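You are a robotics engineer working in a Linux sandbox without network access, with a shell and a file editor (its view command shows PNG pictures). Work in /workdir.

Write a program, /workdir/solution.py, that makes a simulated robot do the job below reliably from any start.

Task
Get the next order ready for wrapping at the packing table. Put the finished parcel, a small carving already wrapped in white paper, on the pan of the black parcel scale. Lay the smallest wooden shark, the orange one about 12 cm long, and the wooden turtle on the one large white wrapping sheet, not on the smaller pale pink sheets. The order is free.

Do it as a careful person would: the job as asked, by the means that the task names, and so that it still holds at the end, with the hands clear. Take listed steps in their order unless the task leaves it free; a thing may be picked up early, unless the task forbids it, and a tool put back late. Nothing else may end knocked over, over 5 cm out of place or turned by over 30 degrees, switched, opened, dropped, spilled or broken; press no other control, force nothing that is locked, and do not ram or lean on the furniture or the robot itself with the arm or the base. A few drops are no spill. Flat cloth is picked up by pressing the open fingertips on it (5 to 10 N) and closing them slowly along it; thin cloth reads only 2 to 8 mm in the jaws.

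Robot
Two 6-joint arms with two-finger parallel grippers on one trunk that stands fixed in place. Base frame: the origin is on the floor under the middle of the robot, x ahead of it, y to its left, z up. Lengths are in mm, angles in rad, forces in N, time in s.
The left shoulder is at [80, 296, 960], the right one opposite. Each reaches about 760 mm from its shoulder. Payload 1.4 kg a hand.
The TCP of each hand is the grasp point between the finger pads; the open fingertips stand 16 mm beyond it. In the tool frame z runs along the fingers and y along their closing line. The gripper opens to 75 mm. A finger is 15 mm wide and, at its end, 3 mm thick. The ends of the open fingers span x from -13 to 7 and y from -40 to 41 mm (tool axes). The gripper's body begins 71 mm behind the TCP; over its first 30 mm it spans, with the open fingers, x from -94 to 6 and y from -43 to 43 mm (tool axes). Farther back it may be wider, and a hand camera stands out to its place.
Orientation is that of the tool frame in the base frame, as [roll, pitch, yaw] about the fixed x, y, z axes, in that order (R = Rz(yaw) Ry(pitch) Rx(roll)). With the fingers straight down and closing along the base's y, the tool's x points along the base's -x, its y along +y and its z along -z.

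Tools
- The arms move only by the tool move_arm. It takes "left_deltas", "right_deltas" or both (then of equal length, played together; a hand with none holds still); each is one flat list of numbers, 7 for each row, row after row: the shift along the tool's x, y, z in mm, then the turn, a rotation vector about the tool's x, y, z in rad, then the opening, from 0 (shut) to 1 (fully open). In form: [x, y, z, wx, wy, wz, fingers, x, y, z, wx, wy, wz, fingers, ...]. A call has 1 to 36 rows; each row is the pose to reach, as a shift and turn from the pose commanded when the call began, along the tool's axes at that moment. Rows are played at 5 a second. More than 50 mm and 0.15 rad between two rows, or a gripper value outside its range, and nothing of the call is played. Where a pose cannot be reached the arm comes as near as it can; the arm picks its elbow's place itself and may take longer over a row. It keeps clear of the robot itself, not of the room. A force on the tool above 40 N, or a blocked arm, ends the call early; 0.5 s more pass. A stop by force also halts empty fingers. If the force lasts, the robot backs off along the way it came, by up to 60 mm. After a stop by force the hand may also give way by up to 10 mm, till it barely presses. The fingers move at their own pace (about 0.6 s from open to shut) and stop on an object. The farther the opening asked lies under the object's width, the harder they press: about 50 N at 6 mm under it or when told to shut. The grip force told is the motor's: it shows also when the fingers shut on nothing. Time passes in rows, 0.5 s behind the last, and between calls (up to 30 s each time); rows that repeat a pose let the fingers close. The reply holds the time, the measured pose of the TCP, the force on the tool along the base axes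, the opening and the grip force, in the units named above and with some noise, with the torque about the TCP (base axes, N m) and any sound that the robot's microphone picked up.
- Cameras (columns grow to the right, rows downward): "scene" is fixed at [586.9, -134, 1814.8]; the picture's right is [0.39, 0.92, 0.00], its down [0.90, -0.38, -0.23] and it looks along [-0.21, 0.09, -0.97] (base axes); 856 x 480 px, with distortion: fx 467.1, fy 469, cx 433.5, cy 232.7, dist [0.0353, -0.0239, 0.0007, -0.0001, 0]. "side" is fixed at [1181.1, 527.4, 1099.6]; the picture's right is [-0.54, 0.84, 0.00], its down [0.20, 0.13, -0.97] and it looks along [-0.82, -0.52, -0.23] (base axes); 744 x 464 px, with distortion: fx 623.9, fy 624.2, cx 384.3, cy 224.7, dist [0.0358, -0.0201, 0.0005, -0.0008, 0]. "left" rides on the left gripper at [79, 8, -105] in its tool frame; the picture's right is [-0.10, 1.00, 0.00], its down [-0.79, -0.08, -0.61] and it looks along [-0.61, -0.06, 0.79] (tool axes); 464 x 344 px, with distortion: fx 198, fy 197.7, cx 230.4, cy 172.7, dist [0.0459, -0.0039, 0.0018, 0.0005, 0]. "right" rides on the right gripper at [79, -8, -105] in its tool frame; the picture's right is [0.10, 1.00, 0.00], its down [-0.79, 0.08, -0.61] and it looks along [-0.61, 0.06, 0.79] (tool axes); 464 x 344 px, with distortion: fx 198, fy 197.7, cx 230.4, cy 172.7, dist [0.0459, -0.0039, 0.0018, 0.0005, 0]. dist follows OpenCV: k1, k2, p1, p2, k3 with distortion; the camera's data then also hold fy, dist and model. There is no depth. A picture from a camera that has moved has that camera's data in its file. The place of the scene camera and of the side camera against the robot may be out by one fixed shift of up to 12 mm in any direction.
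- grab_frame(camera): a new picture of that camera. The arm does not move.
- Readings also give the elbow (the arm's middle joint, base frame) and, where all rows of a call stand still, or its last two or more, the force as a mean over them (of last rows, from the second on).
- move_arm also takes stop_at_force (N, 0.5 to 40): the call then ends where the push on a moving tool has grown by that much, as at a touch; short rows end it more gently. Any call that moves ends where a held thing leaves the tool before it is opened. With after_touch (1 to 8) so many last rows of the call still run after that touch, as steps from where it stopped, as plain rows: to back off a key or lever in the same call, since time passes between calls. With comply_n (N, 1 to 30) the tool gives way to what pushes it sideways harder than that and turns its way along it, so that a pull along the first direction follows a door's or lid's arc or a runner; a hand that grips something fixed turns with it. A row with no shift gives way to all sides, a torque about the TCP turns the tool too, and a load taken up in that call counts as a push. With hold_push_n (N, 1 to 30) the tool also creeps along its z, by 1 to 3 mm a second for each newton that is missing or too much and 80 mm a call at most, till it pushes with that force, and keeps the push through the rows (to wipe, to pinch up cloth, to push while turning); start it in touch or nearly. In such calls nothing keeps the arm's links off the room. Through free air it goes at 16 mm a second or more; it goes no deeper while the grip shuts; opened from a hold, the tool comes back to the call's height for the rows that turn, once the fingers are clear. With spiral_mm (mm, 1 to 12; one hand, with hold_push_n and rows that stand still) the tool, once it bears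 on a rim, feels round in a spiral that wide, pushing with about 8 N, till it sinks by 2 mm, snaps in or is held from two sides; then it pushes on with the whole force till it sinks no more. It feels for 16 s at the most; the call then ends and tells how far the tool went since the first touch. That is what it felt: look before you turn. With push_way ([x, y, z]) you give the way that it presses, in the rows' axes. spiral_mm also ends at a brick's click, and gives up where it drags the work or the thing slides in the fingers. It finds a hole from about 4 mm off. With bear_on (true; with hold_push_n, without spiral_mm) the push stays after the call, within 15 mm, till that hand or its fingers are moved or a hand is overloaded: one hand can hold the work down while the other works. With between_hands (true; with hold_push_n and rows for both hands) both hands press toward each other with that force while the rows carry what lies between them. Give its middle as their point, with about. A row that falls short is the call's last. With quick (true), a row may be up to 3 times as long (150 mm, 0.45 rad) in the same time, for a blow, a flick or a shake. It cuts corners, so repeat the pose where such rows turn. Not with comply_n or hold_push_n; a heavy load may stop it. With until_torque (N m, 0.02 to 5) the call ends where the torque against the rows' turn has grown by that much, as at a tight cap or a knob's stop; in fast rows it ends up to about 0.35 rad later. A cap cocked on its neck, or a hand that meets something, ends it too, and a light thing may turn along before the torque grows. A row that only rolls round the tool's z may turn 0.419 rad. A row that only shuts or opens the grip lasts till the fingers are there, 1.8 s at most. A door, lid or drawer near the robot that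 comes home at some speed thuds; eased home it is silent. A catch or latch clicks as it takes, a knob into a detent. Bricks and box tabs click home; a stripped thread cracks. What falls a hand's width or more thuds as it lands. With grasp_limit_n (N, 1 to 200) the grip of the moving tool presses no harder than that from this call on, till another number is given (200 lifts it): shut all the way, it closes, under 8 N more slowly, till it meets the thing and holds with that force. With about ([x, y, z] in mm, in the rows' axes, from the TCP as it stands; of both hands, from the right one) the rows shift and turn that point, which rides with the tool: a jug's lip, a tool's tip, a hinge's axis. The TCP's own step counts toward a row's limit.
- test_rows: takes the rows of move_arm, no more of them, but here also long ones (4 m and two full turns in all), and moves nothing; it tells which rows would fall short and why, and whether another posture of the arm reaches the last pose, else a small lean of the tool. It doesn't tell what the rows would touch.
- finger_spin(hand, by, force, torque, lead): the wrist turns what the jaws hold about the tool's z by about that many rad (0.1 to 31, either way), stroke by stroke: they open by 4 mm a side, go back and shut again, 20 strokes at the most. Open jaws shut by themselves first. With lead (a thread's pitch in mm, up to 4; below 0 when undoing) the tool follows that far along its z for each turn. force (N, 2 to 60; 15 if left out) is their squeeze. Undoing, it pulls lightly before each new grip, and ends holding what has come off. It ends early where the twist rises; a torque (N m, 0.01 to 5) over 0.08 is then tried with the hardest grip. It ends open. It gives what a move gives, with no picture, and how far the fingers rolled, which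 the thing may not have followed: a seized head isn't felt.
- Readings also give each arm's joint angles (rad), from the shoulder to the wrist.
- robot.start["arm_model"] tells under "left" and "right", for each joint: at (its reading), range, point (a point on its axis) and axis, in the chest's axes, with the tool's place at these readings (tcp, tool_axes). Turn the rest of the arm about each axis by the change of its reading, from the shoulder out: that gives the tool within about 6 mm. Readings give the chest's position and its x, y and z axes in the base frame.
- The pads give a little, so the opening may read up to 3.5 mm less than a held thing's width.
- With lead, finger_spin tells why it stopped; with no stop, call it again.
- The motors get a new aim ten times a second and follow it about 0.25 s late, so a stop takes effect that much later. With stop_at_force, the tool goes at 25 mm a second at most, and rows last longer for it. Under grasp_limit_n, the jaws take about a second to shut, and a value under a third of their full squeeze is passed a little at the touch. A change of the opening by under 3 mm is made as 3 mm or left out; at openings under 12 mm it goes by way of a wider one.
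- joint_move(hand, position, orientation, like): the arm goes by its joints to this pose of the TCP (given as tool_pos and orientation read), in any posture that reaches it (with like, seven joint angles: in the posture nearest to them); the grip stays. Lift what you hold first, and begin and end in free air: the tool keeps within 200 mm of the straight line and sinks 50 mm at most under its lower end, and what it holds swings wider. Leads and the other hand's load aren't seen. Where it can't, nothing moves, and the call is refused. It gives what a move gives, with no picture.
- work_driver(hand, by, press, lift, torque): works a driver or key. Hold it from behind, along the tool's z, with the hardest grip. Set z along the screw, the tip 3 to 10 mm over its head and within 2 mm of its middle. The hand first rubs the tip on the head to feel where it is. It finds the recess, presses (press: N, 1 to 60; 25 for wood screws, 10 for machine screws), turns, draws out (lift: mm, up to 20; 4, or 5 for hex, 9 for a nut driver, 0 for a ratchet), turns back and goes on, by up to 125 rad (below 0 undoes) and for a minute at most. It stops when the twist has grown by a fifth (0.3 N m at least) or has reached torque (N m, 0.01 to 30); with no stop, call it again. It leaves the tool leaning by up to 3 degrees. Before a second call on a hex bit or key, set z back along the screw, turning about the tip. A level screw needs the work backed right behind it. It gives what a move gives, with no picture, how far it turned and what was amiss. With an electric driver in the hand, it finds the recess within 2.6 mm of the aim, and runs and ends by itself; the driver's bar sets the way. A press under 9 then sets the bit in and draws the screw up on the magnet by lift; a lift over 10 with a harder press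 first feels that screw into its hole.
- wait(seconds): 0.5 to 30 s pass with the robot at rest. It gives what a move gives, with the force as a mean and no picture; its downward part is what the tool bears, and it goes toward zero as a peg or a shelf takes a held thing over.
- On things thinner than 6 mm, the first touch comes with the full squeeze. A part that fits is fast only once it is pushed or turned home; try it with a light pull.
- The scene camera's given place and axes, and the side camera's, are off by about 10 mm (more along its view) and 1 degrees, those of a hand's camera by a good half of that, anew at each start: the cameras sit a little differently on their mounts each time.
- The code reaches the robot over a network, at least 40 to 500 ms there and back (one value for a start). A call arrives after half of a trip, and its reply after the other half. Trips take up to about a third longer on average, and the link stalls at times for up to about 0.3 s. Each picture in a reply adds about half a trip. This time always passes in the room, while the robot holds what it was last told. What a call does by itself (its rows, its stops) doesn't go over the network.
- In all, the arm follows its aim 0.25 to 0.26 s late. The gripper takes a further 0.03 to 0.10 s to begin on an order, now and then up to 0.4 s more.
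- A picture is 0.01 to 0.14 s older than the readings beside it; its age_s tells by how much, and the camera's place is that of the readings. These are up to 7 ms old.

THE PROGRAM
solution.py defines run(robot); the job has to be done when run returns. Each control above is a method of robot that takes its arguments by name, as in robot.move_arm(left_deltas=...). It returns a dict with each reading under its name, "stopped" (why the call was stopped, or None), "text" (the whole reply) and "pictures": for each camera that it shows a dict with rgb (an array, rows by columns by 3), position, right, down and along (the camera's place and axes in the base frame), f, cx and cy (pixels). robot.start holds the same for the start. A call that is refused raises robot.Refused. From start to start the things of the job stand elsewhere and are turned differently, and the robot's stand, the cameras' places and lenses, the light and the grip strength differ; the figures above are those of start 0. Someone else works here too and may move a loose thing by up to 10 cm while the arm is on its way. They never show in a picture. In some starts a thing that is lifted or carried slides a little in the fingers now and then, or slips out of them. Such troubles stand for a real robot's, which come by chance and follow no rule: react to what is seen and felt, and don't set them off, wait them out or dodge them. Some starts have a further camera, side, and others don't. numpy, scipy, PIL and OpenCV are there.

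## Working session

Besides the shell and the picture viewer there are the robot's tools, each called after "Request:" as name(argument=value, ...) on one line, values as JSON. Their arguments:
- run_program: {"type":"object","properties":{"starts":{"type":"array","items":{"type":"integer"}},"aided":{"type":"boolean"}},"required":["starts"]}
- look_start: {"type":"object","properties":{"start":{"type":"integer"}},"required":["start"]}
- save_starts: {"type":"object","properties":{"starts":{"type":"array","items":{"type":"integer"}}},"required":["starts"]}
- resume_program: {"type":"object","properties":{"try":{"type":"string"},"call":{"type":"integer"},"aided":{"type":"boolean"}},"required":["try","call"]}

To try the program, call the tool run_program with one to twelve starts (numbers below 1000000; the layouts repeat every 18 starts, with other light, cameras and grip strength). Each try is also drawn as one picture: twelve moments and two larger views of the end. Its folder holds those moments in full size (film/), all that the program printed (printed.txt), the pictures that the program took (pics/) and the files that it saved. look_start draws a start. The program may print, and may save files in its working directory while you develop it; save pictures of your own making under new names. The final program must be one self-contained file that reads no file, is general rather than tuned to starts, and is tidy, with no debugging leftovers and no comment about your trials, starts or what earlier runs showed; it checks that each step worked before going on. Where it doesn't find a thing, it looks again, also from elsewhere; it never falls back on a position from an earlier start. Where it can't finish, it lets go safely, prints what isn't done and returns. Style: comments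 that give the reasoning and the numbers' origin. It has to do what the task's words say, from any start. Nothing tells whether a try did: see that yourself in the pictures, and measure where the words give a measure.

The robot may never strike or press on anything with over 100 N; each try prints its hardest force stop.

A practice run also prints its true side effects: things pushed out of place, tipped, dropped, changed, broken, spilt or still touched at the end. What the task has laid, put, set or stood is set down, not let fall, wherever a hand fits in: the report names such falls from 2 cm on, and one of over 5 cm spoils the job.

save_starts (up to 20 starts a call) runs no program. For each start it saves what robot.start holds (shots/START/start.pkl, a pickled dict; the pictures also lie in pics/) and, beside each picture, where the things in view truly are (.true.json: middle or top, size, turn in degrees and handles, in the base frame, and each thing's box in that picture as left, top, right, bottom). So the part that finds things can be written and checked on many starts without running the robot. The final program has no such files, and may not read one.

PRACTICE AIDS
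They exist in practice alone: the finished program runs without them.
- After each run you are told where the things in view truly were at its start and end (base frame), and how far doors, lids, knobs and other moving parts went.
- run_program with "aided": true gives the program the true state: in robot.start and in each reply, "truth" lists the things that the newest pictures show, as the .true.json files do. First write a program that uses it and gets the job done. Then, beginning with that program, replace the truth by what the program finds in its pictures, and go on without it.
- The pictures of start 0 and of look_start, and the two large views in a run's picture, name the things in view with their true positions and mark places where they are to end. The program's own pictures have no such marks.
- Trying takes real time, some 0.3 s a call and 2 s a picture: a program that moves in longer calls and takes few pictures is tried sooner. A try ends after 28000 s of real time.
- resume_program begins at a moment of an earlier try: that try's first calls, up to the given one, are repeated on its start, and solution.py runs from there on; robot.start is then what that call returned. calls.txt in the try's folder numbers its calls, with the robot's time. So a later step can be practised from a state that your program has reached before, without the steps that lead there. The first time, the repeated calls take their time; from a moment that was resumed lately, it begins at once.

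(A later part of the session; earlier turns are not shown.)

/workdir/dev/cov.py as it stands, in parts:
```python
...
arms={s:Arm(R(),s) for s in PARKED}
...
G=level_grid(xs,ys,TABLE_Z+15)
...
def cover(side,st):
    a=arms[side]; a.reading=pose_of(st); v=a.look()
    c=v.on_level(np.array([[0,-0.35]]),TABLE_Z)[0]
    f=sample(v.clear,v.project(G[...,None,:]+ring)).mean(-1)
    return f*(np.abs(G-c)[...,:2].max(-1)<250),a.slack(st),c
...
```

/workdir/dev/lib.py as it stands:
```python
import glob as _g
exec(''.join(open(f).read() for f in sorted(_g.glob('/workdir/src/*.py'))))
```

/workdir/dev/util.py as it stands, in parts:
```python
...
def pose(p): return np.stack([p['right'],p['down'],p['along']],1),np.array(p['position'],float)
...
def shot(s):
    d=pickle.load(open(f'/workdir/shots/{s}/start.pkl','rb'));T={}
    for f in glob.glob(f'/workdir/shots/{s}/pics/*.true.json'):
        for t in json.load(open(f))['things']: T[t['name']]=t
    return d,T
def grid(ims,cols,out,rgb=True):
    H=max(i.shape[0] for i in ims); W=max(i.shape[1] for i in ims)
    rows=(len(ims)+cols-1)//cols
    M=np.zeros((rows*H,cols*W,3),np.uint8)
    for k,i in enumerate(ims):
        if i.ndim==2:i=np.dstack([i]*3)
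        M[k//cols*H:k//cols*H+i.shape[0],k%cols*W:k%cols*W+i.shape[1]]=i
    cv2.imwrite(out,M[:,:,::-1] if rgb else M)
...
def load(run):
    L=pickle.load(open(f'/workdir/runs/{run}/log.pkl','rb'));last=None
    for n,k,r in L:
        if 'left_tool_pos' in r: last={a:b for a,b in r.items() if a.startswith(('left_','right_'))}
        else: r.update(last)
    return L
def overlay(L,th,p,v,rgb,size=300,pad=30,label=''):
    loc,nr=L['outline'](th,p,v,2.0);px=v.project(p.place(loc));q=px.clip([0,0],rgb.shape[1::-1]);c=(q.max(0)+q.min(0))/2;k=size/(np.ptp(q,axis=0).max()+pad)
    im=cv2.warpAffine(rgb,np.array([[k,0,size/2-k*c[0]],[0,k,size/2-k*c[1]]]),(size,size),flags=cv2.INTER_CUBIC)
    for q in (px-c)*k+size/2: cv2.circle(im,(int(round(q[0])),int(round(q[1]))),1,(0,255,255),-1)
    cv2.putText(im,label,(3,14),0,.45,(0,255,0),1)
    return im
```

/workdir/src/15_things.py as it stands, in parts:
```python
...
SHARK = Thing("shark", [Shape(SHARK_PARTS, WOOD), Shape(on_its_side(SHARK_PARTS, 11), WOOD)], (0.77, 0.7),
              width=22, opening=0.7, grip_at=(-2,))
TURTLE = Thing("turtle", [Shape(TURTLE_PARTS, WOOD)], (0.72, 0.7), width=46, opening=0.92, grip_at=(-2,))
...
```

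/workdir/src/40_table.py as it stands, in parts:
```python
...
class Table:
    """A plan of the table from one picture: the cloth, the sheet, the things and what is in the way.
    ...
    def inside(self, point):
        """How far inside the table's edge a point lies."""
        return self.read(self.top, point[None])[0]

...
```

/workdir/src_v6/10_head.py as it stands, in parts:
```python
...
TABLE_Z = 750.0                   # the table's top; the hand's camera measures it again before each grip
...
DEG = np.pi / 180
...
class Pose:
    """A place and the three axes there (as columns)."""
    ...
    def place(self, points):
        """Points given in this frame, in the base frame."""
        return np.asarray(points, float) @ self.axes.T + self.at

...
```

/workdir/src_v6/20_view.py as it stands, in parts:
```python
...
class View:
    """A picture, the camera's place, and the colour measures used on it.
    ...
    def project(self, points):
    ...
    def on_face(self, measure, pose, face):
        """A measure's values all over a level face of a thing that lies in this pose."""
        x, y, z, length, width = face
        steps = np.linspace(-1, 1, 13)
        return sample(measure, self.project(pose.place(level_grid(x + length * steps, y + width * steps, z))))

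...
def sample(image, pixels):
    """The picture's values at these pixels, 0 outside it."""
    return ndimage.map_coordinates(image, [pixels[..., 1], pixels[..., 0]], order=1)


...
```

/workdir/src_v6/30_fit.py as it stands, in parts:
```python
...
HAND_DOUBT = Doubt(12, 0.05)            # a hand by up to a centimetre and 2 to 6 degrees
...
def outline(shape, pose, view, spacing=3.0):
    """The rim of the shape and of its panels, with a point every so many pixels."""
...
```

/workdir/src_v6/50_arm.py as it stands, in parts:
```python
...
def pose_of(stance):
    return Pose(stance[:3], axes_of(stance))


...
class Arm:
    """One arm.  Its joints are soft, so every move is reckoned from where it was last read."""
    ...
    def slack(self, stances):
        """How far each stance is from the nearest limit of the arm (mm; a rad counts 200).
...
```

Request:
run_program(starts=[5,8,9,12,15])

```text
start 5: the program ran to its end; ended at 271 s after 54 calls; force stops 0; side effects: none; picture: runs/027_start5/film.png
truly, at the start (base frame, mm): carving wrapped in paper middle [662.0, -203.0, 766.0], turned -32.0 degrees; parcel scale pan top [447.0, -250.0, 767.0], turned -90.0 degrees; wooden orange shark carving middle [412.0, 379.0, 768.0], turned -110.0 degrees; white wrapping sheet middle [565.0, 99.0, 750.0], its own corners [[414.0, 298.0, 750.0], [448.0, -124.0, 750.0], [685.0, -107.0, 750.0], [717.0, 320.0, 751.0]], 100% lying open; wooden turtle carving middle [410.0, 525.0, 762.0], turned -90.0 degrees; parcel scale tare button middle [343.0, -305.0, 764.0], slid to -0.0 (shut 0.0, open 2.0); parcel scale middle [430.0, -250.0, 757.0], turned -90.0 degrees; large sealed carton middle [655.0, -551.0, 885.0], turned -85.0 degrees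; wooden humpback whale carving middle [666.0, 379.0, 769.0], turned 19.0 degrees; wooden pale shark carving middle [652.0, 402.0, 781.0], turned 18.0 degrees; wooden dark shark carving middle [675.0, 437.0, 764.0], turned 7.0 degrees
truly, at the end (base frame, mm): carving wrapped in paper middle [662.0, -203.0, 766.0], turned -32.0 degrees; parcel scale pan top [447.0, -250.0, 767.0], turned -90.0 degrees; wooden orange shark carving middle [412.0, 379.0, 768.0], turned -110.0 degrees; white wrapping sheet middle [565.0, 99.0, 750.0], its own corners [[414.0, 298.0, 750.0], [448.0, -124.0, 750.0], [685.0, -107.0, 750.0], [717.0, 320.0, 751.0]], 100% lying open; wooden turtle carving middle [410.0, 525.0, 762.0], turned -90.0 degrees; parcel scale tare button middle [343.0, -305.0, 764.0], slid to -0.0 (shut 0.0, open 2.0); parcel scale middle [430.0, -250.0, 757.0], turned -90.0 degrees; large sealed carton middle [655.0, -551.0, 885.0], turned -85.0 degrees
truly, parts that move: parcel scale tare button slides from 0 (shut) to 2 (open) mm: -0 at the start, -0 to -0 on the way, -0 at the end; tall table carton front long flap turns from 0 (shut) to 110 (open) degrees: -0 at the start, -0 to -0 on the way, -0 at the end; tall table carton second short flap turns from 0 (shut) to 110 (open) degrees: -0 at the start, -0 to -0 on the way, -0 at the end; tall table carton first short flap turns from 0 (shut) to 110 (open) degrees: -0 at the start, -0 to -0 on the way, -0 at the end; tall table carton back long flap turns from 0 (shut) to 110 (open) degrees: -0 at the start, -0 to -0 on the way, -0 at the end
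scene {'scale': [449.0, -245.0], 'parcel': [680.0, -201.0], 'shark': [431.0, 384.0], 'turtle': [436.0, 533.0]}
right 450 -170 {'parcel': [664.0, -196.0]}
right 560 -270 {'parcel': [673.0, -204.0]}
left 510 90 {}
left 500 550 {'shark': [657.0, 427.0]}
false parcel
parcel: it is out of reach
shark: it is out of reach
turtle: it is out of reach
parcel: it is out of reach
shark: it is out of reach
turtle: it is out of reach
parcel: it is out of reach
shark: it is out of reach
turtle: it is out of reach
parcel: it is out of reach
shark: it is out of reach
turtle: it is out of reach
parcel: it is out of reach
shark: it is out of reach
turtle: it is out of reach
parcel: it is out of reach
shark: it is out of reach
turtle: it is out of reach
parcel: it is out of reach
shark: it is out of reach
turtle: it is out of reach
parcel: it is out of reach
shark: it is out of reach
turtle: it is out of reach
parcel: it is out of reach
shark: it is out of reach
turtle: it is out of reach
parcel: it is out of reach
shark: it is out of reach
turtle: it is out of reach
Not done: the parcel is not in its place, the shark is not in its place, the turtle is not in its place

start 8: the program ran to its end; ended at 197 s after 114 calls; force stops 0; side effects: none; picture: runs/027_start8/film.png
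truly, at the start (base frame, mm): carving wrapped in paper middle [705.0, -290.0, 766.0], turned -29.0 degrees; parcel scale pan top [447.0, -300.0, 767.0], turned -90.0 degrees; wooden orange shark carving middle [438.0, 333.0, 768.0], turned 62.0 degrees; white wrapping sheet middle [565.0, 49.0, 750.0], its own corners [[414.0, 248.0, 750.0], [448.0, -174.0, 750.0], [685.0, -157.0, 750.0], [717.0, 270.0, 751.0]], 100% lying open; wooden turtle carving middle [446.0, 502.0, 762.0], turned 80.0 degrees; parcel scale tare button middle [343.0, -355.0, 764.0], slid to -0.0 (shut 0.0, open 2.0); parcel scale middle [430.0, -300.0, 757.0], turned -90.0 degrees; wooden pale shark carving middle [652.0, 352.0, 781.0], turned 18.0 degrees; wooden humpback whale carving middle [666.0, 329.0, 769.0], turned 19.0 degrees; wooden dark shark carving middle [675.0, 387.0, 764.0], turned 7.0 degrees; large sealed carton middle [656.0, -597.0, 885.0], turned -86.0 degrees
truly, at the end (base frame, mm): carving wrapped in paper middle [451.0, -302.0, 783.0], turned 0.0 degrees; parcel scale pan top [447.0, -300.0, 767.0], turned -90.0 degrees; wooden orange shark carving middle [438.0, 333.0, 768.0], turned 62.0 degrees; white wrapping sheet middle [565.0, 49.0, 750.0], its own corners [[414.0, 248.0, 750.0], [448.0, -174.0, 750.0], [685.0, -157.0, 750.0], [717.0, 270.0, 751.0]], 100% lying open; wooden turtle carving middle [523.0, 140.0, 762.0], turned 89.0 degrees; parcel scale tare button middle [343.0, -355.0, 764.0], slid to -0.0 (shut 0.0, open 2.0); parcel scale middle [430.0, -300.0, 757.0], turned -90.0 degrees
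truly, parts that move: parcel scale tare button slides from 0 (shut) to 2 (open) mm: -0 at the start, -0 to -0 on the way, -0 at the end; tall table carton front long flap turns from 0 (shut) to 110 (open) degrees: -0 at the start, -0 to -0 on the way, -0 at the end; tall table carton second short flap turns from 0 (shut) to 110 (open) degrees: -0 at the start, -0 to -0 on the way, -0 at the end; tall table carton first short flap turns from 0 (shut) to 110 (open) degrees: -0 at the start, -0 to -0 on the way, -0 at the end; tall table carton back long flap turns from 0 (shut) to 110 (open) degrees: -0 at the start, -0 to -0 on the way, -0 at the end; flat table carton front long flap turns from 0 (shut) to 110 (open) degrees: -0 at the start, -0 to -0 on the way, -0 at the end; flat table carton second short flap turns from 0 (shut) to 110 (open) degrees: -0 at the start, -0 to -0 on the way, -0 at the end
scene {'scale': [433.0, -316.0], 'parcel': [707.0, -297.0], 'shark': [435.0, 316.0], 'turtle': [433.0, 483.0]}
right 450 -170 {}
right 560 -270 {'parcel': [713.0, -289.0]}
left 510 90 {}
left 500 550 {'shark': [638.0, 372.0]}
false shark
Done: the parcel is on the scale, the shark and the turtle are on the white sheet.

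start 9: the program ran to its end; ended at 218 s after 129 calls; force stops 0; side effects: none; picture: runs/027_start9/film.png
truly, at the start (base frame, mm): carving wrapped in paper middle [622.0, -343.0, 766.0], turned -42.0 degrees; parcel scale pan top [447.0, -300.0, 767.0], turned -90.0 degrees; wooden orange shark carving middle [451.0, 410.0, 768.0], turned 132.0 degrees; white wrapping sheet middle [565.0, 49.0, 750.0], its own corners [[414.0, 248.0, 750.0], [448.0, -174.0, 750.0], [685.0, -157.0, 750.0], [717.0, 270.0, 751.0]], 100% lying open; wooden turtle carving middle [589.0, 513.0, 762.0], turned 166.0 degrees; parcel scale tare button middle [343.0, -355.0, 764.0], slid to -0.0 (shut 0.0, open 2.0); parcel scale middle [430.0, -300.0, 757.0], turned -90.0 degrees; large sealed carton middle [656.0, -597.0, 885.0], turned -86.0 degrees
truly, at the end (base frame, mm): carving wrapped in paper middle [449.0, -299.0, 783.0], turned -1.0 degrees; parcel scale pan top [447.0, -300.0, 767.0], turned -90.0 degrees; wooden orange shark carving middle [451.0, 410.0, 768.0], turned 132.0 degrees; white wrapping sheet middle [566.0, 48.0, 750.0], its own corners [[415.0, 247.0, 750.0], [449.0, -175.0, 750.0], [686.0, -158.0, 750.0], [718.0, 269.0, 751.0]], 100% lying open; wooden turtle carving middle [511.0, 91.0, 762.0], turned 76.0 degrees; parcel scale tare button middle [343.0, -355.0, 764.0], slid to -0.0 (shut 0.0, open 2.0); parcel scale middle [430.0, -300.0, 757.0], turned -90.0 degrees
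truly, parts that move: parcel scale tare button slides from 0 (shut) to 2 (open) mm: -0 at the start, -0 to -0 on the way, -0 at the end; tall table carton front long flap turns from 0 (shut) to 110 (open) degrees: -0 at the start, -0 to -0 on the way, -0 at the end; tall table carton second short flap turns from 0 (shut) to 110 (open) degrees: -0 at the start, -0 to -0 on the way, -0 at the end; tall table carton first short flap turns from 0 (shut) to 110 (open) degrees: -0 at the start, -0 to -0 on the way, -0 at the end; tall table carton back long flap turns from 0 (shut) to 110 (open) degrees: -0 at the start, -0 to -0 on the way, -0 at the end; flat table carton second short flap turns from 0 (shut) to 110 (open) degrees: -0 at the start, -0 to -0 on the way, -0 at the end; flat table carton front long flap turns from 0 (shut) to 110 (open) degrees: -0 at the start, -0 to -0 on the way, -0 at the end
scene {'scale': [440.0, -292.0], 'parcel': [637.0, -337.0], 'shark': [466.0, 434.0], 'turtle': [606.0, 534.0]}
right 450 -170 {'parcel': [620.0, -329.0]}
right 560 -270 {'parcel': [629.0, -338.0]}
left 510 90 {}
left 500 550 {'shark': [651.0, 379.0], 'turtle': [597.0, 515.0]}
false shark
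parcel: it is no longer where it was
Done: the parcel is on the scale, the shark and the turtle are on the white sheet.

start 12: the program ran to its end; ended at 249 s after 157 calls; force stops 0; side effects: none; picture: runs/027_start12/film.png
truly, at the start (base frame, mm): carving wrapped in paper middle [577.0, -217.0, 766.0], turned 162.0 degrees; parcel scale pan top [397.0, -300.0, 767.0], turned -90.0 degrees; wooden orange shark carving middle [379.0, 341.0, 768.0], turned 21.0 degrees; white wrapping sheet middle [515.0, 49.0, 750.0], its own corners [[364.0, 248.0, 750.0], [398.0, -174.0, 750.0], [635.0, -157.0, 750.0], [667.0, 270.0, 751.0]], 100% lying open; wooden turtle carving middle [348.0, 461.0, 762.0], turned -4.0 degrees; parcel scale tare button middle [293.0, -355.0, 764.0], slid to -0.0 (shut 0.0, open 2.0); parcel scale middle [380.0, -300.0, 757.0], turned -90.0 degrees; large sealed carton middle [606.0, -597.0, 885.0], turned -86.0 degrees; wooden pale shark carving middle [602.0, 352.0, 781.0], turned 18.0 degrees; wooden humpback whale carving middle [616.0, 329.0, 769.0], turned 19.0 degrees; wooden dark shark carving middle [625.0, 387.0, 764.0], turned 7.0 degrees
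truly, at the end (base frame, mm): carving wrapped in paper middle [393.0, -302.0, 782.0], turned 90.0 degrees; parcel scale pan top [397.0, -300.0, 767.0], turned -90.0 degrees; wooden orange shark carving middle [472.0, -31.0, 768.0], turned -60.0 degrees; white wrapping sheet middle [515.0, 49.0, 750.0], its own corners [[364.0, 248.0, 750.0], [398.0, -174.0, 750.0], [635.0, -157.0, 750.0], [667.0, 270.0, 751.0]], 100% lying open; wooden turtle carving middle [450.0, 125.0, 762.0], turned -62.0 degrees; parcel scale tare button middle [293.0, -355.0, 764.0], slid to -0.0 (shut 0.0, open 2.0); parcel scale middle [380.0, -300.0, 757.0], turned -90.0 degrees; large sealed carton middle [606.0, -597.0, 885.0], turned -86.0 degrees
truly, parts that move: parcel scale tare button slides from 0 (shut) to 2 (open) mm: -0 at the start, -0 to -0 on the way, -0 at the end; tall table carton front long flap turns from 0 (shut) to 110 (open) degrees: -0 at the start, -0 to -0 on the way, -0 at the end; tall table carton second short flap turns from 0 (shut) to 110 (open) degrees: -0 at the start, -0 to -0 on the way, -0 at the end; tall table carton first short flap turns from 0 (shut) to 110 (open) degrees: -0 at the start, -0 to -0 on the way, -0 at the end; tall table carton back long flap turns from 0 (shut) to 110 (open) degrees: -0 at the start, -0 to -0 on the way, -0 at the end; flat table carton second short flap turns from 0 (shut) to 110 (open) degrees: -0 at the start, -0 to -0 on the way, -0 at the end; flat table carton front long flap turns from 0 (shut) to 110 (open) degrees: -0 at the start, -0 to -0 on the way, -0 at the end; deep floor carton second short flap turns from 0 (shut) to 112 (open) degrees: 112 at the start, 112 to 112 on the way, 112 at the end
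scene {'scale': [365.0, -295.0], 'parcel': [562.0, -213.0], 'shark': [379.0, 342.0], 'turtle': [342.0, 469.0]}
right 450 -170 {'parcel': [568.0, -217.0]}
right 560 -270 {'parcel': [573.0, -216.0]}
left 510 90 {}
left 500 550 {'shark': [625.0, 391.0]}
false parcel
Done: the parcel is on the scale, the shark and the turtle are on the white sheet.

start 15: the program ran to its end; ended at 749 s after 305 calls; force stops 0; side effects: none; picture: runs/027_start15/film.png
truly, at the start (base frame, mm): carving wrapped in paper middle [568.0, -299.0, 766.0], turned -92.0 degrees; parcel scale pan top [397.0, -300.0, 767.0], turned -90.0 degrees; wooden orange shark carving middle [362.0, 366.0, 768.0], turned 175.0 degrees; white wrapping sheet middle [515.0, 49.0, 750.0], its own corners [[364.0, 248.0, 750.0], [398.0, -174.0, 750.0], [635.0, -157.0, 750.0], [667.0, 270.0, 751.0]], 100% lying open; wooden turtle carving middle [384.0, 499.0, 762.0], turned 62.0 degrees; parcel scale tare button middle [293.0, -355.0, 764.0], slid to -0.0 (shut 0.0, open 2.0); parcel scale middle [380.0, -300.0, 757.0], turned -90.0 degrees; large sealed carton middle [606.0, -597.0, 885.0], turned -86.0 degrees; wooden pale shark carving middle [602.0, 352.0, 781.0], turned 18.0 degrees; wooden humpback whale carving middle [616.0, 329.0, 769.0], turned 19.0 degrees
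truly, at the end (base frame, mm): carving wrapped in paper middle [397.0, -300.0, 782.0], turned 0.0 degrees; parcel scale pan top [397.0, -300.0, 767.0], turned -90.0 degrees; wooden orange shark carving middle [470.0, -11.0, 768.0], turned -108.0 degrees; white wrapping sheet middle [515.0, 49.0, 750.0], its own corners [[364.0, 248.0, 750.0], [398.0, -174.0, 750.0], [635.0, -157.0, 750.0], [667.0, 270.0, 751.0]], 100% lying open; wooden turtle carving middle [384.0, 499.0, 762.0], turned 62.0 degrees; parcel scale tare button middle [293.0, -355.0, 764.0], slid to -0.0 (shut 0.0, open 2.0); parcel scale middle [380.0, -300.0, 757.0], turned -90.0 degrees; large sealed carton middle [606.0, -597.0, 885.0], turned -86.0 degrees
truly, parts that move: parcel scale tare button slides from 0 (shut) to 2 (open) mm: -0 at the start, -0 to -0 on the way, -0 at the end; tall table carton front long flap turns from 0 (shut) to 110 (open) degrees: -0 at the start, -0 to -0 on the way, -0 at the end; tall table carton back long flap turns from 0 (shut) to 110 (open) degrees: -0 at the start, -0 to -0 on the way, -0 at the end; flat table carton front long flap turns from 0 (shut) to 110 (open) degrees: -0 at the start, -0 to -0 on the way, -0 at the end; flat table carton second short flap turns from 0 (shut) to 110 (open) degrees: -0 at the start, -0 to -0 on the way, -0 at the end
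scene {'scale': [372.0, -306.0], 'parcel': [554.0, -303.0], 'shark': [353.0, 364.0], 'turtle': [376.0, 488.0]}
right 450 -170 {'parcel': [574.0, -290.0]}
right 560 -270 {'parcel': [572.0, -295.0]}
left 510 90 {}
left 500 550 {'shark': [619.0, 367.0]}
false turtle
turtle: no grip can be reached
turtle: no grip can be reached
turtle: no grip can be reached
turtle: no grip can be reached
turtle: no grip can be reached
turtle: no grip can be reached
turtle: no grip can be reached
turtle: no grip can be reached
turtle: no grip can be reached
turtle: no grip can be reached
Not done: the turtle is not in its place
```

```bash
cd /workdir; export OMP_NUM_THREADS=1 OPENBLAS_NUM_THREADS=1; cat > /tmp/t.py <<'E'
import sys;sys.path.insert(0,'/workdir/dev')
from util import *
import lib
from lib import *
d,T=shot(0)
class R: start=d
a=Arm(R(),'right')
for sx,sy in ((430,-250),(449,-245),(470,-230),(430,-300),(470,-300),(380,-300),(340,-330)):
    e=np.array([sx,sy,750.]);print(sx,sy,a.slack(np.r_[e+[-25,140,215],30*DEG,0,0]).round(),a.slack(np.r_[e+[-25,20,215],0,0,0]).round())
ims=[]
for s in (5,8,9,12,15):
    Lg=load(f'027_start{s}');N=pickle.load(open(f'/workdir/runs/027_start{s}/notes.pkl','rb'))
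    i=[i for i,(n,k,r) in enumerate(Lg) if n=='grab_frame' and k['camera']=='left'][1]
    p=Lg[i][2]['pictures']['left'];v=View(p,True)
    R_=[n for n in N if n[0]==i and n[1]=='refine' and n[2]=='shark'];b=max(R_,key=lambda n:n[4])
    v.camera=Pose(*b[5][1:]);pose=Pose(*b[3][1:]);print(s,round(b[4],2),pose.at)
    ims.append(p['rgb'])
    ims.append(overlay(lib.__dict__,SHARK.shapes[0],pose,v,p['rgb'],344,80,'%.2f'%b[4]))
Lg=load('027_start15');N=pickle.load(open(f'/workdir/runs/027_start15/notes.pkl','rb'))
I=[i for i,(n,k,r) in enumerate(Lg) if n=='grab_frame' and k['camera']=='left' and 'survey' in r['stack'] or n=='grab_frame' and k['camera']=='left' and '_s' in r['stack']]
for i in I[2:4]:
    ims.append(Lg[i][2]['pictures']['left']['rgb']);R_=[n for n in N if n[0]==i and n[1]=='refine' and n[2]=='turtle'];b=max(R_,key=lambda n:n[4]);print(i,Lg[i][2]['stack'],b[4],b[3][1])
grid(ims,4,'/tmp/a.png')
E
python /tmp/t.py
```

```text
430 -250 7.0 32.0
449 -245 -11.0 22.0
470 -230 -56.0 7.0
430 -300 21.0 34.0
470 -300 -7.0 13.0
380 -300 41.0 49.0
340 -330 52.0 55.0
5 0.79 [656.98 427.04 747.06]
8 0.73 [637.94 371.51 747.79]
9 0.76 [651.42 379.33 747.75]
12 0.76 [624.82 390.9  756.22]
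15 0.82 [619.03 367.3  747.43]
124 look<survey<_s 0.5322229175457491 [606.36 366.76 752.44]
127 look<survey<_s 0.1979509503364715 [503.99   1.71 750.87]
```

View /tmp/a.png

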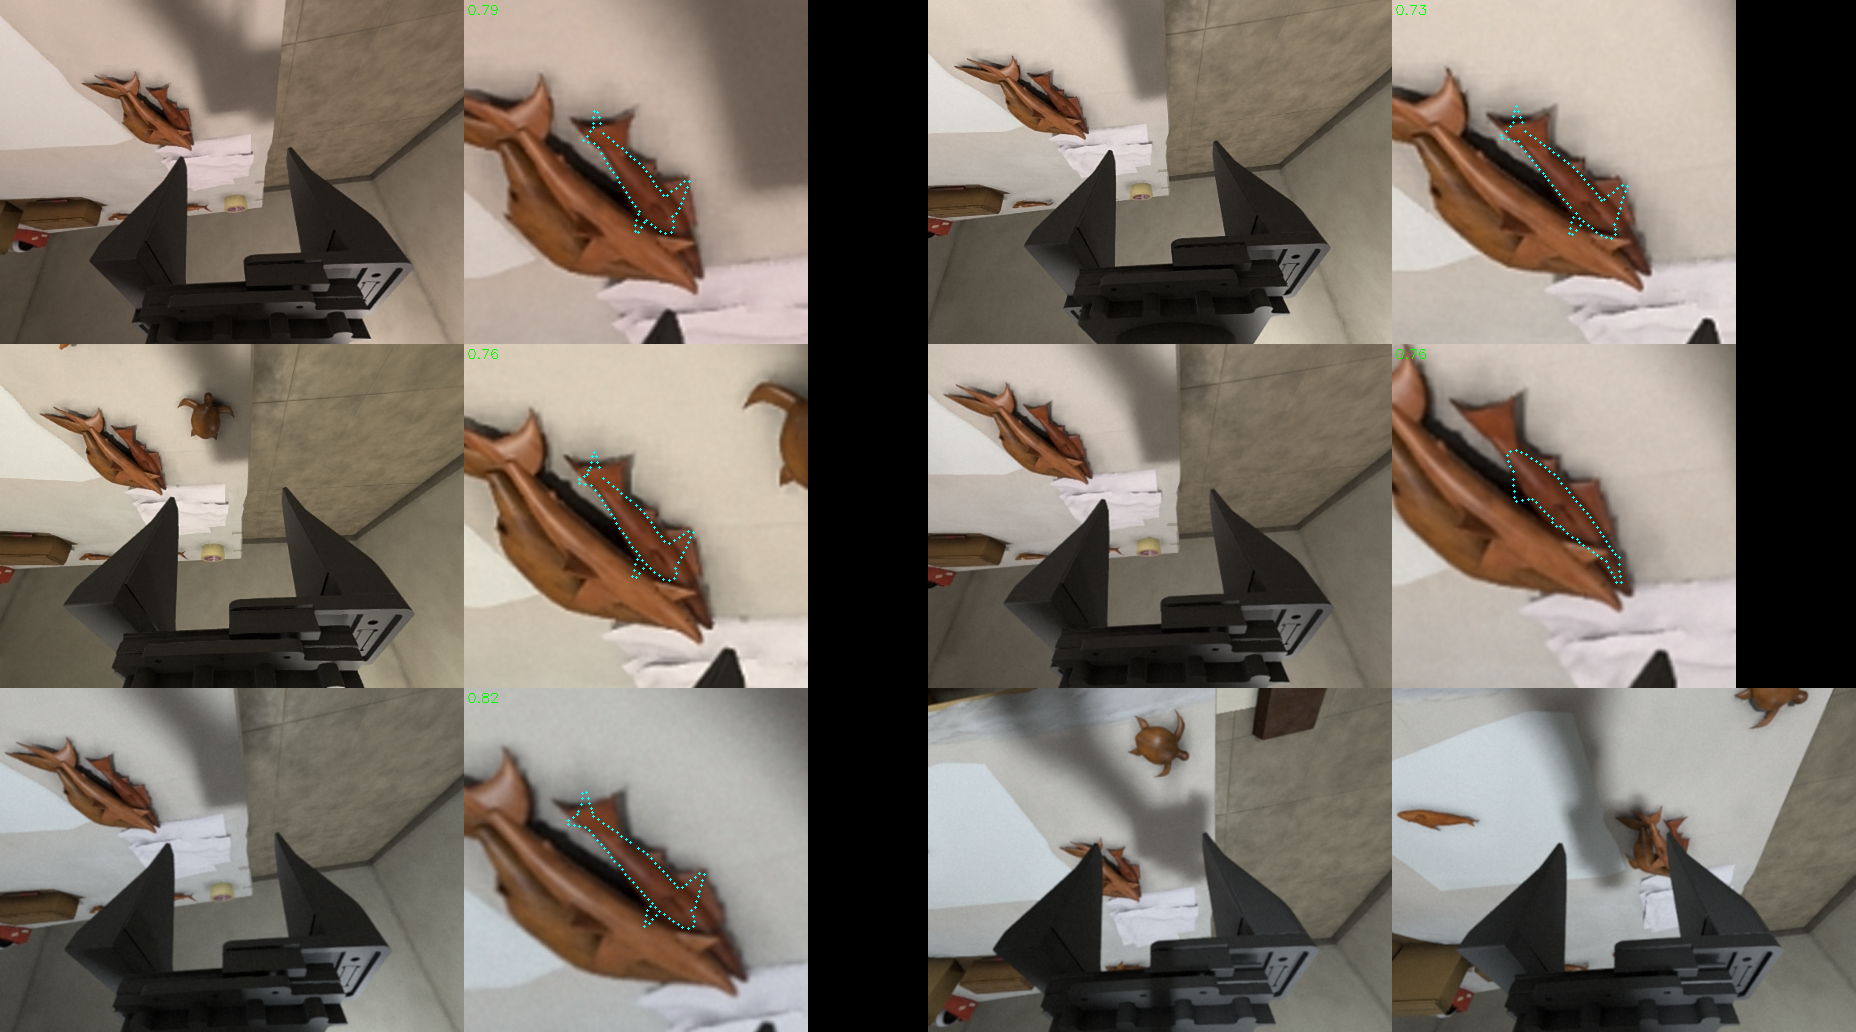

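```bash
cd /workdir; export OMP_NUM_THREADS=1 OPENBLAS_NUM_THREADS=1; cat > dev/free.py <<'E'
import sys,os;sys.path.insert(0,'/workdir/dev')
from util import *
import lib
from lib import *
from multiprocessing import Pool
TH={'shark':SHARK,'turtle':TURTLE}
def measure(th,v,pose):
    out=[]
    for shape in th.shapes:
        pts,nr=outline(shape,pose,v);px=v.project(pose.place(pts));k=v.focal[0]/np.linalg.norm(pose.at-v.camera.at)
        inner=np.median(v.on_face(v.red,pose,(0,0,12,25,4)))
        out.append([np.mean(sample(v.red,px+nr*k*d)>inner-t) for d in (6,10) for t in (.12,.2)])
    return np.r_[np.min(out,axis=0),inner]
def one(run):
    try: Lg=load(run);N=pickle.load(open(f'/workdir/runs/{run}/notes.pkl','rb'))
    except Exception: return []
    o=[]
    for i,(n,k,r) in enumerate(Lg):
        if n!='grab_frame': continue
        for name,th in TH.items():
            R=[x for x in N if x[0]==i and x[1]=='refine' and x[2]==name and x[4]>.6]
            if not R: continue
            v=View(r['pictures'][k['camera']],k['camera']!='scene');done=[]
            for b in sorted(R,key=lambda x:-x[4]):
                pose=Pose(*b[3][1:])
                if any(np.linalg.norm(pose.at-d)<70 for d in done): continue
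                v.camera=Pose(*b[5][1:]);o.append((run,i,name,k['camera'],r['stack'],len(done),b[4],pose,v.camera,measure(th,v,pose)));done.append(pose.at)
    return o
if __name__=='__main__':
    runs=[r for r in sorted(os.listdir('/workdir/runs')) if r[:3]>='013' and os.path.exists(f'/workdir/runs/{r}/notes.pkl')]
    with Pool(2) as p: res=sum(p.map(one,runs),[])
    pickle.dump([(*x[:7],(x[7].at,x[7].axes),(x[8].at,x[8].axes),x[9]) for x in res],open('/workdir/dev/free.pkl','wb'));print(len(runs),len(res))
E
time python dev/free.py; cat > /tmp/t.py <<'E'
import sys;sys.path.insert(0,'/workdir/dev')
from util import *
res=pickle.load(open('/workdir/dev/free.pkl','rb'))
for name in ('shark','turtle'):
  for cam in ('scene','left'):
    R=[x for x in res if x[2]==name and x[3]==cam]
    for lab,Q in (('best>.85',[x for x in R if x[5]==0 and x[6]>.85]),('best low',[x for x in R if x[5]==0 and x[6]<=.85]),('others',[x for x in R if x[5]>0])):
        if Q:
            A=np.array([x[9] for x in Q]);print(name,cam,lab,len(Q),*[np.percentile(A[:,j],[0,5,50,95,100]) for j in (1,3,4)])
for x in sorted([x for x in res if x[3]=='left' and (x[9][3]>.12 or x[5]>0)],key=lambda x:x[9][3]): print(x[0],x[1],x[2],x[4][:22],x[5],round(x[6],2),x[7][0].round(),x[9])
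E
python /tmp/t.py | cut -c1-200 | head -120
```

```text
60 1560
shark scene best>.85 315 [0.   0.   0.   0.04 0.07] [0.   0.   0.   0.04 0.09] [0.32 0.37 0.45 0.56 0.59]
shark scene others 297 [0.27 0.43 0.7  0.86 0.97] [0.2  0.4  0.66 0.83 0.94] [0.33 0.36 0.45 0.55 0.71]
shark left best>.85 215 [0.   0.   0.01 0.04 0.14] [0.   0.   0.02 0.05 0.1 ] [0.29 0.42 0.55 0.63 0.69]
shark left best low 78 [0.   0.   0.1  0.83 1.  ] [0.   0.02 0.09 0.78 1.  ] [0.21 0.24 0.55 0.62 0.67]
shark left others 5 [0.39 0.4  0.8  0.88 0.88] [0.29 0.3  0.8  0.86 0.86] [0.43 0.43 0.53 0.67 0.67]
turtle scene best>.85 301 [0.   0.   0.   0.04 0.07] [0.   0.   0.   0.04 0.07] [0.34 0.36 0.43 0.48 0.49]
turtle scene best low 14 [0.   0.   0.01 0.03 0.03] [0.   0.   0.01 0.03 0.03] [0.35 0.35 0.45 0.46 0.47]
turtle scene others 1 [0.78 0.78 0.78 0.78 0.78] [0.76 0.76 0.76 0.76 0.76] [0.49 0.49 0.49 0.49 0.49]
turtle left best>.85 246 [0.   0.   0.01 0.05 0.14] [0.   0.   0.03 0.06 0.11] [0.31 0.35 0.43 0.53 0.58]
turtle left best low 44 [0.   0.   0.04 0.06 0.09] [0.01 0.02 0.04 0.07 0.08] [0.29 0.31 0.42 0.55 0.62]
016_start108 35 shark look<sight<take<put_in 0 0.74 [454. 321. 748.] [0.08 0.11 0.13 0.16 0.32]
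017_start113 135 shark look<sight<take<put_in 0 0.81 [443. 270. 745.] [0.02 0.23 0.05 0.18 0.32]
013_start56 8 shark look<survey 1 0.76 [598. 385. 751.] [0.24 0.39 0.18 0.29 0.66]
015_start103 214 shark look<survey 0 0.79 [702. 483. 751.] [0.29 0.42 0.26 0.32 0.56]
027_start15 235 shark look<survey<_s 0 0.72 [608. 383. 751.] [0.31 0.47 0.17 0.33 0.56]
027_start15 272 shark look<survey<_s 0 0.69 [609. 383. 751.] [0.29 0.37 0.21 0.33 0.56]
027_start15 161 shark look<survey<_s 0 0.75 [605. 382. 751.] [0.26 0.34 0.23 0.34 0.55]
013_start30 7 shark look<survey 1 0.73 [603. 384. 752.] [0.24 0.43 0.27 0.35 0.67]
027_start15 124 shark look<survey<_s 0 0.66 [606. 384. 752.] [0.25 0.42 0.19 0.36 0.56]
027_start15 198 shark look<survey<_s 0 0.7 [609. 383. 752.] [0.33 0.4  0.18 0.36 0.55]
027_start15 153 shark look<survey<_s 0 0.82 [616. 366. 748.] [0.38 0.47 0.29 0.37 0.55]
015_start103 234 shark look<survey 0 0.78 [702. 482. 750.] [0.32 0.45 0.26 0.38 0.57]
015_start103 274 shark look<survey 0 0.74 [702. 482. 750.] [0.39 0.42 0.24 0.38 0.56]
015_start103 314 shark look<survey 0 0.79 [702. 483. 751.] [0.39 0.42 0.27 0.38 0.56]
015_start103 434 shark look<survey 0 0.78 [701. 483. 750.] [0.35 0.41 0.24 0.38 0.57]
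015_start103 414 shark look<survey 0 0.79 [702. 483. 750.] [0.32 0.41 0.26 0.38 0.57]
027_start15 301 shark look<survey<_s 0 0.77 [616. 366. 747.] [0.43 0.48 0.31 0.38 0.54]
015_start103 174 shark look<survey 0 0.79 [702. 482. 751.] [0.35 0.45 0.28 0.39 0.56]
027_start5 20 shark look<_s 0 0.79 [657. 427. 747.] [0.44 0.49 0.32 0.39 0.67]
015_start103 294 shark look<survey 0 0.75 [704. 482. 751.] [0.33 0.42 0.27 0.39 0.57]
015_start103 334 shark look<survey 0 0.83 [703. 482. 750.] [0.36 0.42 0.28 0.39 0.56]
015_start103 374 shark look<survey 0 0.73 [702. 482. 750.] [0.36 0.42 0.27 0.39 0.56]
027_start15 190 shark look<survey<_s 0 0.77 [616. 366. 748.] [0.42 0.5  0.33 0.4  0.53]
027_start15 227 shark look<survey<_s 0 0.81 [616. 365. 748.] [0.4  0.5  0.33 0.4  0.53]
027_start15 264 shark look<survey<_s 0 0.79 [615. 366. 748.] [0.4  0.5  0.35 0.4  0.52]
015_start103 194 shark look<survey 0 0.79 [702. 482. 751.] [0.35 0.41 0.28 0.41 0.56]
015_start103 254 shark look<survey 0 0.78 [702. 482. 750.] [0.35 0.41 0.25 0.41 0.56]
015_start103 394 shark look<survey 0 0.8 [702. 483. 751.] [0.36 0.42 0.27 0.41 0.56]
027_start15 19 shark look<_s 0 0.82 [619. 367. 747.] [0.42 0.47 0.31 0.42 0.54]
015_start103 354 shark look<survey 0 0.78 [702. 483. 750.] [0.33 0.42 0.24 0.42 0.57]
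027_start8 20 shark look<_s 0 0.73 [638. 372. 748.] [0.38 0.47 0.23 0.43 0.62]
027_start9 19 shark look<_s 0 0.76 [651. 379. 748.] [0.38 0.48 0.34 0.43 0.62]
027_start12 20 shark look<_s 0 0.76 [625. 391. 756.] [0.42 0.56 0.42 0.54 0.6 ]
024_start203 65 shark look<sight<take<put_in 0 0.69 [407. 383. 744.] [0.18 0.77 0.13 0.63 0.24]
013_start56 11 shark look<survey 0 0.64 [586. 347. 752.] [0.47 0.61 0.57 0.63 0.49]
015_start25 68 shark look<sight<take<put_in 0 0.82 [431. 322. 744.] [0.15 0.82 0.08 0.78 0.24]
027_start15 241 shark look<survey<_s 1 0.65 [557. 342. 767.] [0.78 0.8  0.72 0.8  0.43]
015_start25 61 shark look<sight<take<put_in 0 0.79 [430. 322. 744.] [0.17 0.89 0.08 0.82 0.23]
015_start103 220 shark look<survey 1 0.6 [663. 437. 752.] [0.82 0.85 0.79 0.85 0.44]
013_start30 13 shark look<survey 1 0.65 [585. 350. 751.] [0.84 0.88 0.81 0.86 0.53]
025_start205 63 shark look<sight<take<put_in 0 0.83 [427. 320. 746.] [0.1  0.97 0.1  0.93 0.23]
017_start115 49 shark look<sight<take<put_in 0 0.79 [427. 320. 746.] [0.18 1.   0.2  1.   0.22]
024_start205 62 shark look<sight<take<put_in 0 0.8 [429. 321. 745.] [0.2  1.   0.21 1.   0.21]
real	0m20.385s
user	0m33.919s
sys	0m1.650s
```

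```bash
cd /workdir; export OMP_NUM_THREADS=1 OPENBLAS_NUM_THREADS=1; cat > /tmp/t2.py <<'E'
import sys;sys.path.insert(0,'/workdir/dev')
from util import *
from lib import *
Lg=load('027_start15');p=Lg[124][2]['pictures']['left'];v=View(p,True);v.clear[2*len(v.clear)//3:]=0
t=Table(v,HAND_DOUBT);print('inside at the turtle',t.inside(np.array([384,499,750.])),list(k.name for k in t.poses))
d,T=shot(0)
class R: start=d
a=Arm(R(),'right')
for x,y in ((370,-130),(360,-130),(380,-140)): print(x,y,a.slack(np.r_[x,y,965,30*DEG,0,0]))
E
python /tmp/t2.py
```

```text
inside at the turtle -143.70104708080302 []
370 -130 30.643899545020183
360 -130 34.30230513011989
380 -140 28.76060250407444
```

```bash
cd /workdir; export OMP_NUM_THREADS=1 OPENBLAS_NUM_THREADS=1; cat > /tmp/t.py <<'E'
import sys;sys.path.insert(0,'/workdir/dev')
from cov import *
import warnings;warnings.simplefilter('ignore')
lib.Arm.find_fingers=lambda s,v:None
C=[]
for side,Y in (('left',range(80,561,40)),('right',range(-270,-40,40))):
    for x,y,lean in product(range(320,581,40),Y,(0,10,20,30)):
        st=np.array([x,y,TABLE_Z+220,0,lean*DEG,0])
        if arms[side].slack(st)<22: continue
        f,s,c=cover(side,st)
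        # small things far off are found less well
        d=np.linalg.norm(G-pose_of(st).place([79,0,-105]),axis=-1)
        C.append(((side,x,y,lean),np.clip((f-.7)/.27,0,1)*np.clip((520-d)/100,0,1)))
X,Y=G[...,0],G[...,1]
W=((X>=330)&(X<=760)&(Y>=-380)&(Y<=600)).astype(float);W[(X>700)&(Y>-150)]=0;W[(X<360)&(Y<200)]=0;W[(X>600)&(Y>270)&(Y<430)]=0
A=np.array([c[1][W>0] for c in C]);print(len(C))
for n in (7,8,9):
    rng=np.random.default_rng(0);best=(0,None)
    for _ in range(12):
        S=list(rng.integers(len(C),size=n))
        for it in range(4):
            for j in range(n):
                o=A[[s for k,s in enumerate(S) if k!=j]].max(0);S[j]=np.maximum(A,o).mean(1).argmax()
        best=max(best,(A[S].max(0).mean(),sorted(C[s][0] for s in S)))
    print(n,round(best[0],3),best[1])
E
python /tmp/t.py
```

```text
357
7 0.99 [('left', 360, 280, 20), ('left', 360, 360, 0), ('left', 480, 520, 20), ('left', 520, 160, 20), ('right', 320, -190, 20), ('right', 440, -190, 20), ('right', 560, -270, 30)]
8 0.997 [('left', 320, 440, 10), ('left', 360, 120, 10), ('left', 440, 400, 10), ('left', 520, 160, 20), ('left', 520, 440, 20), ('right', 320, -270, 20), ('right', 440, -190, 20), ('right', 560, -270, 30)]
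9 0.999 [('left', 320, 120, 20), ('left', 320, 440, 10), ('left', 360, 520, 30), ('left', 440, 160, 20), ('left', 520, 120, 30), ('left', 520, 440, 20), ('right', 320, -270, 20), ('right', 440, -270, 20), ('right', 560, -270, 30)]
```

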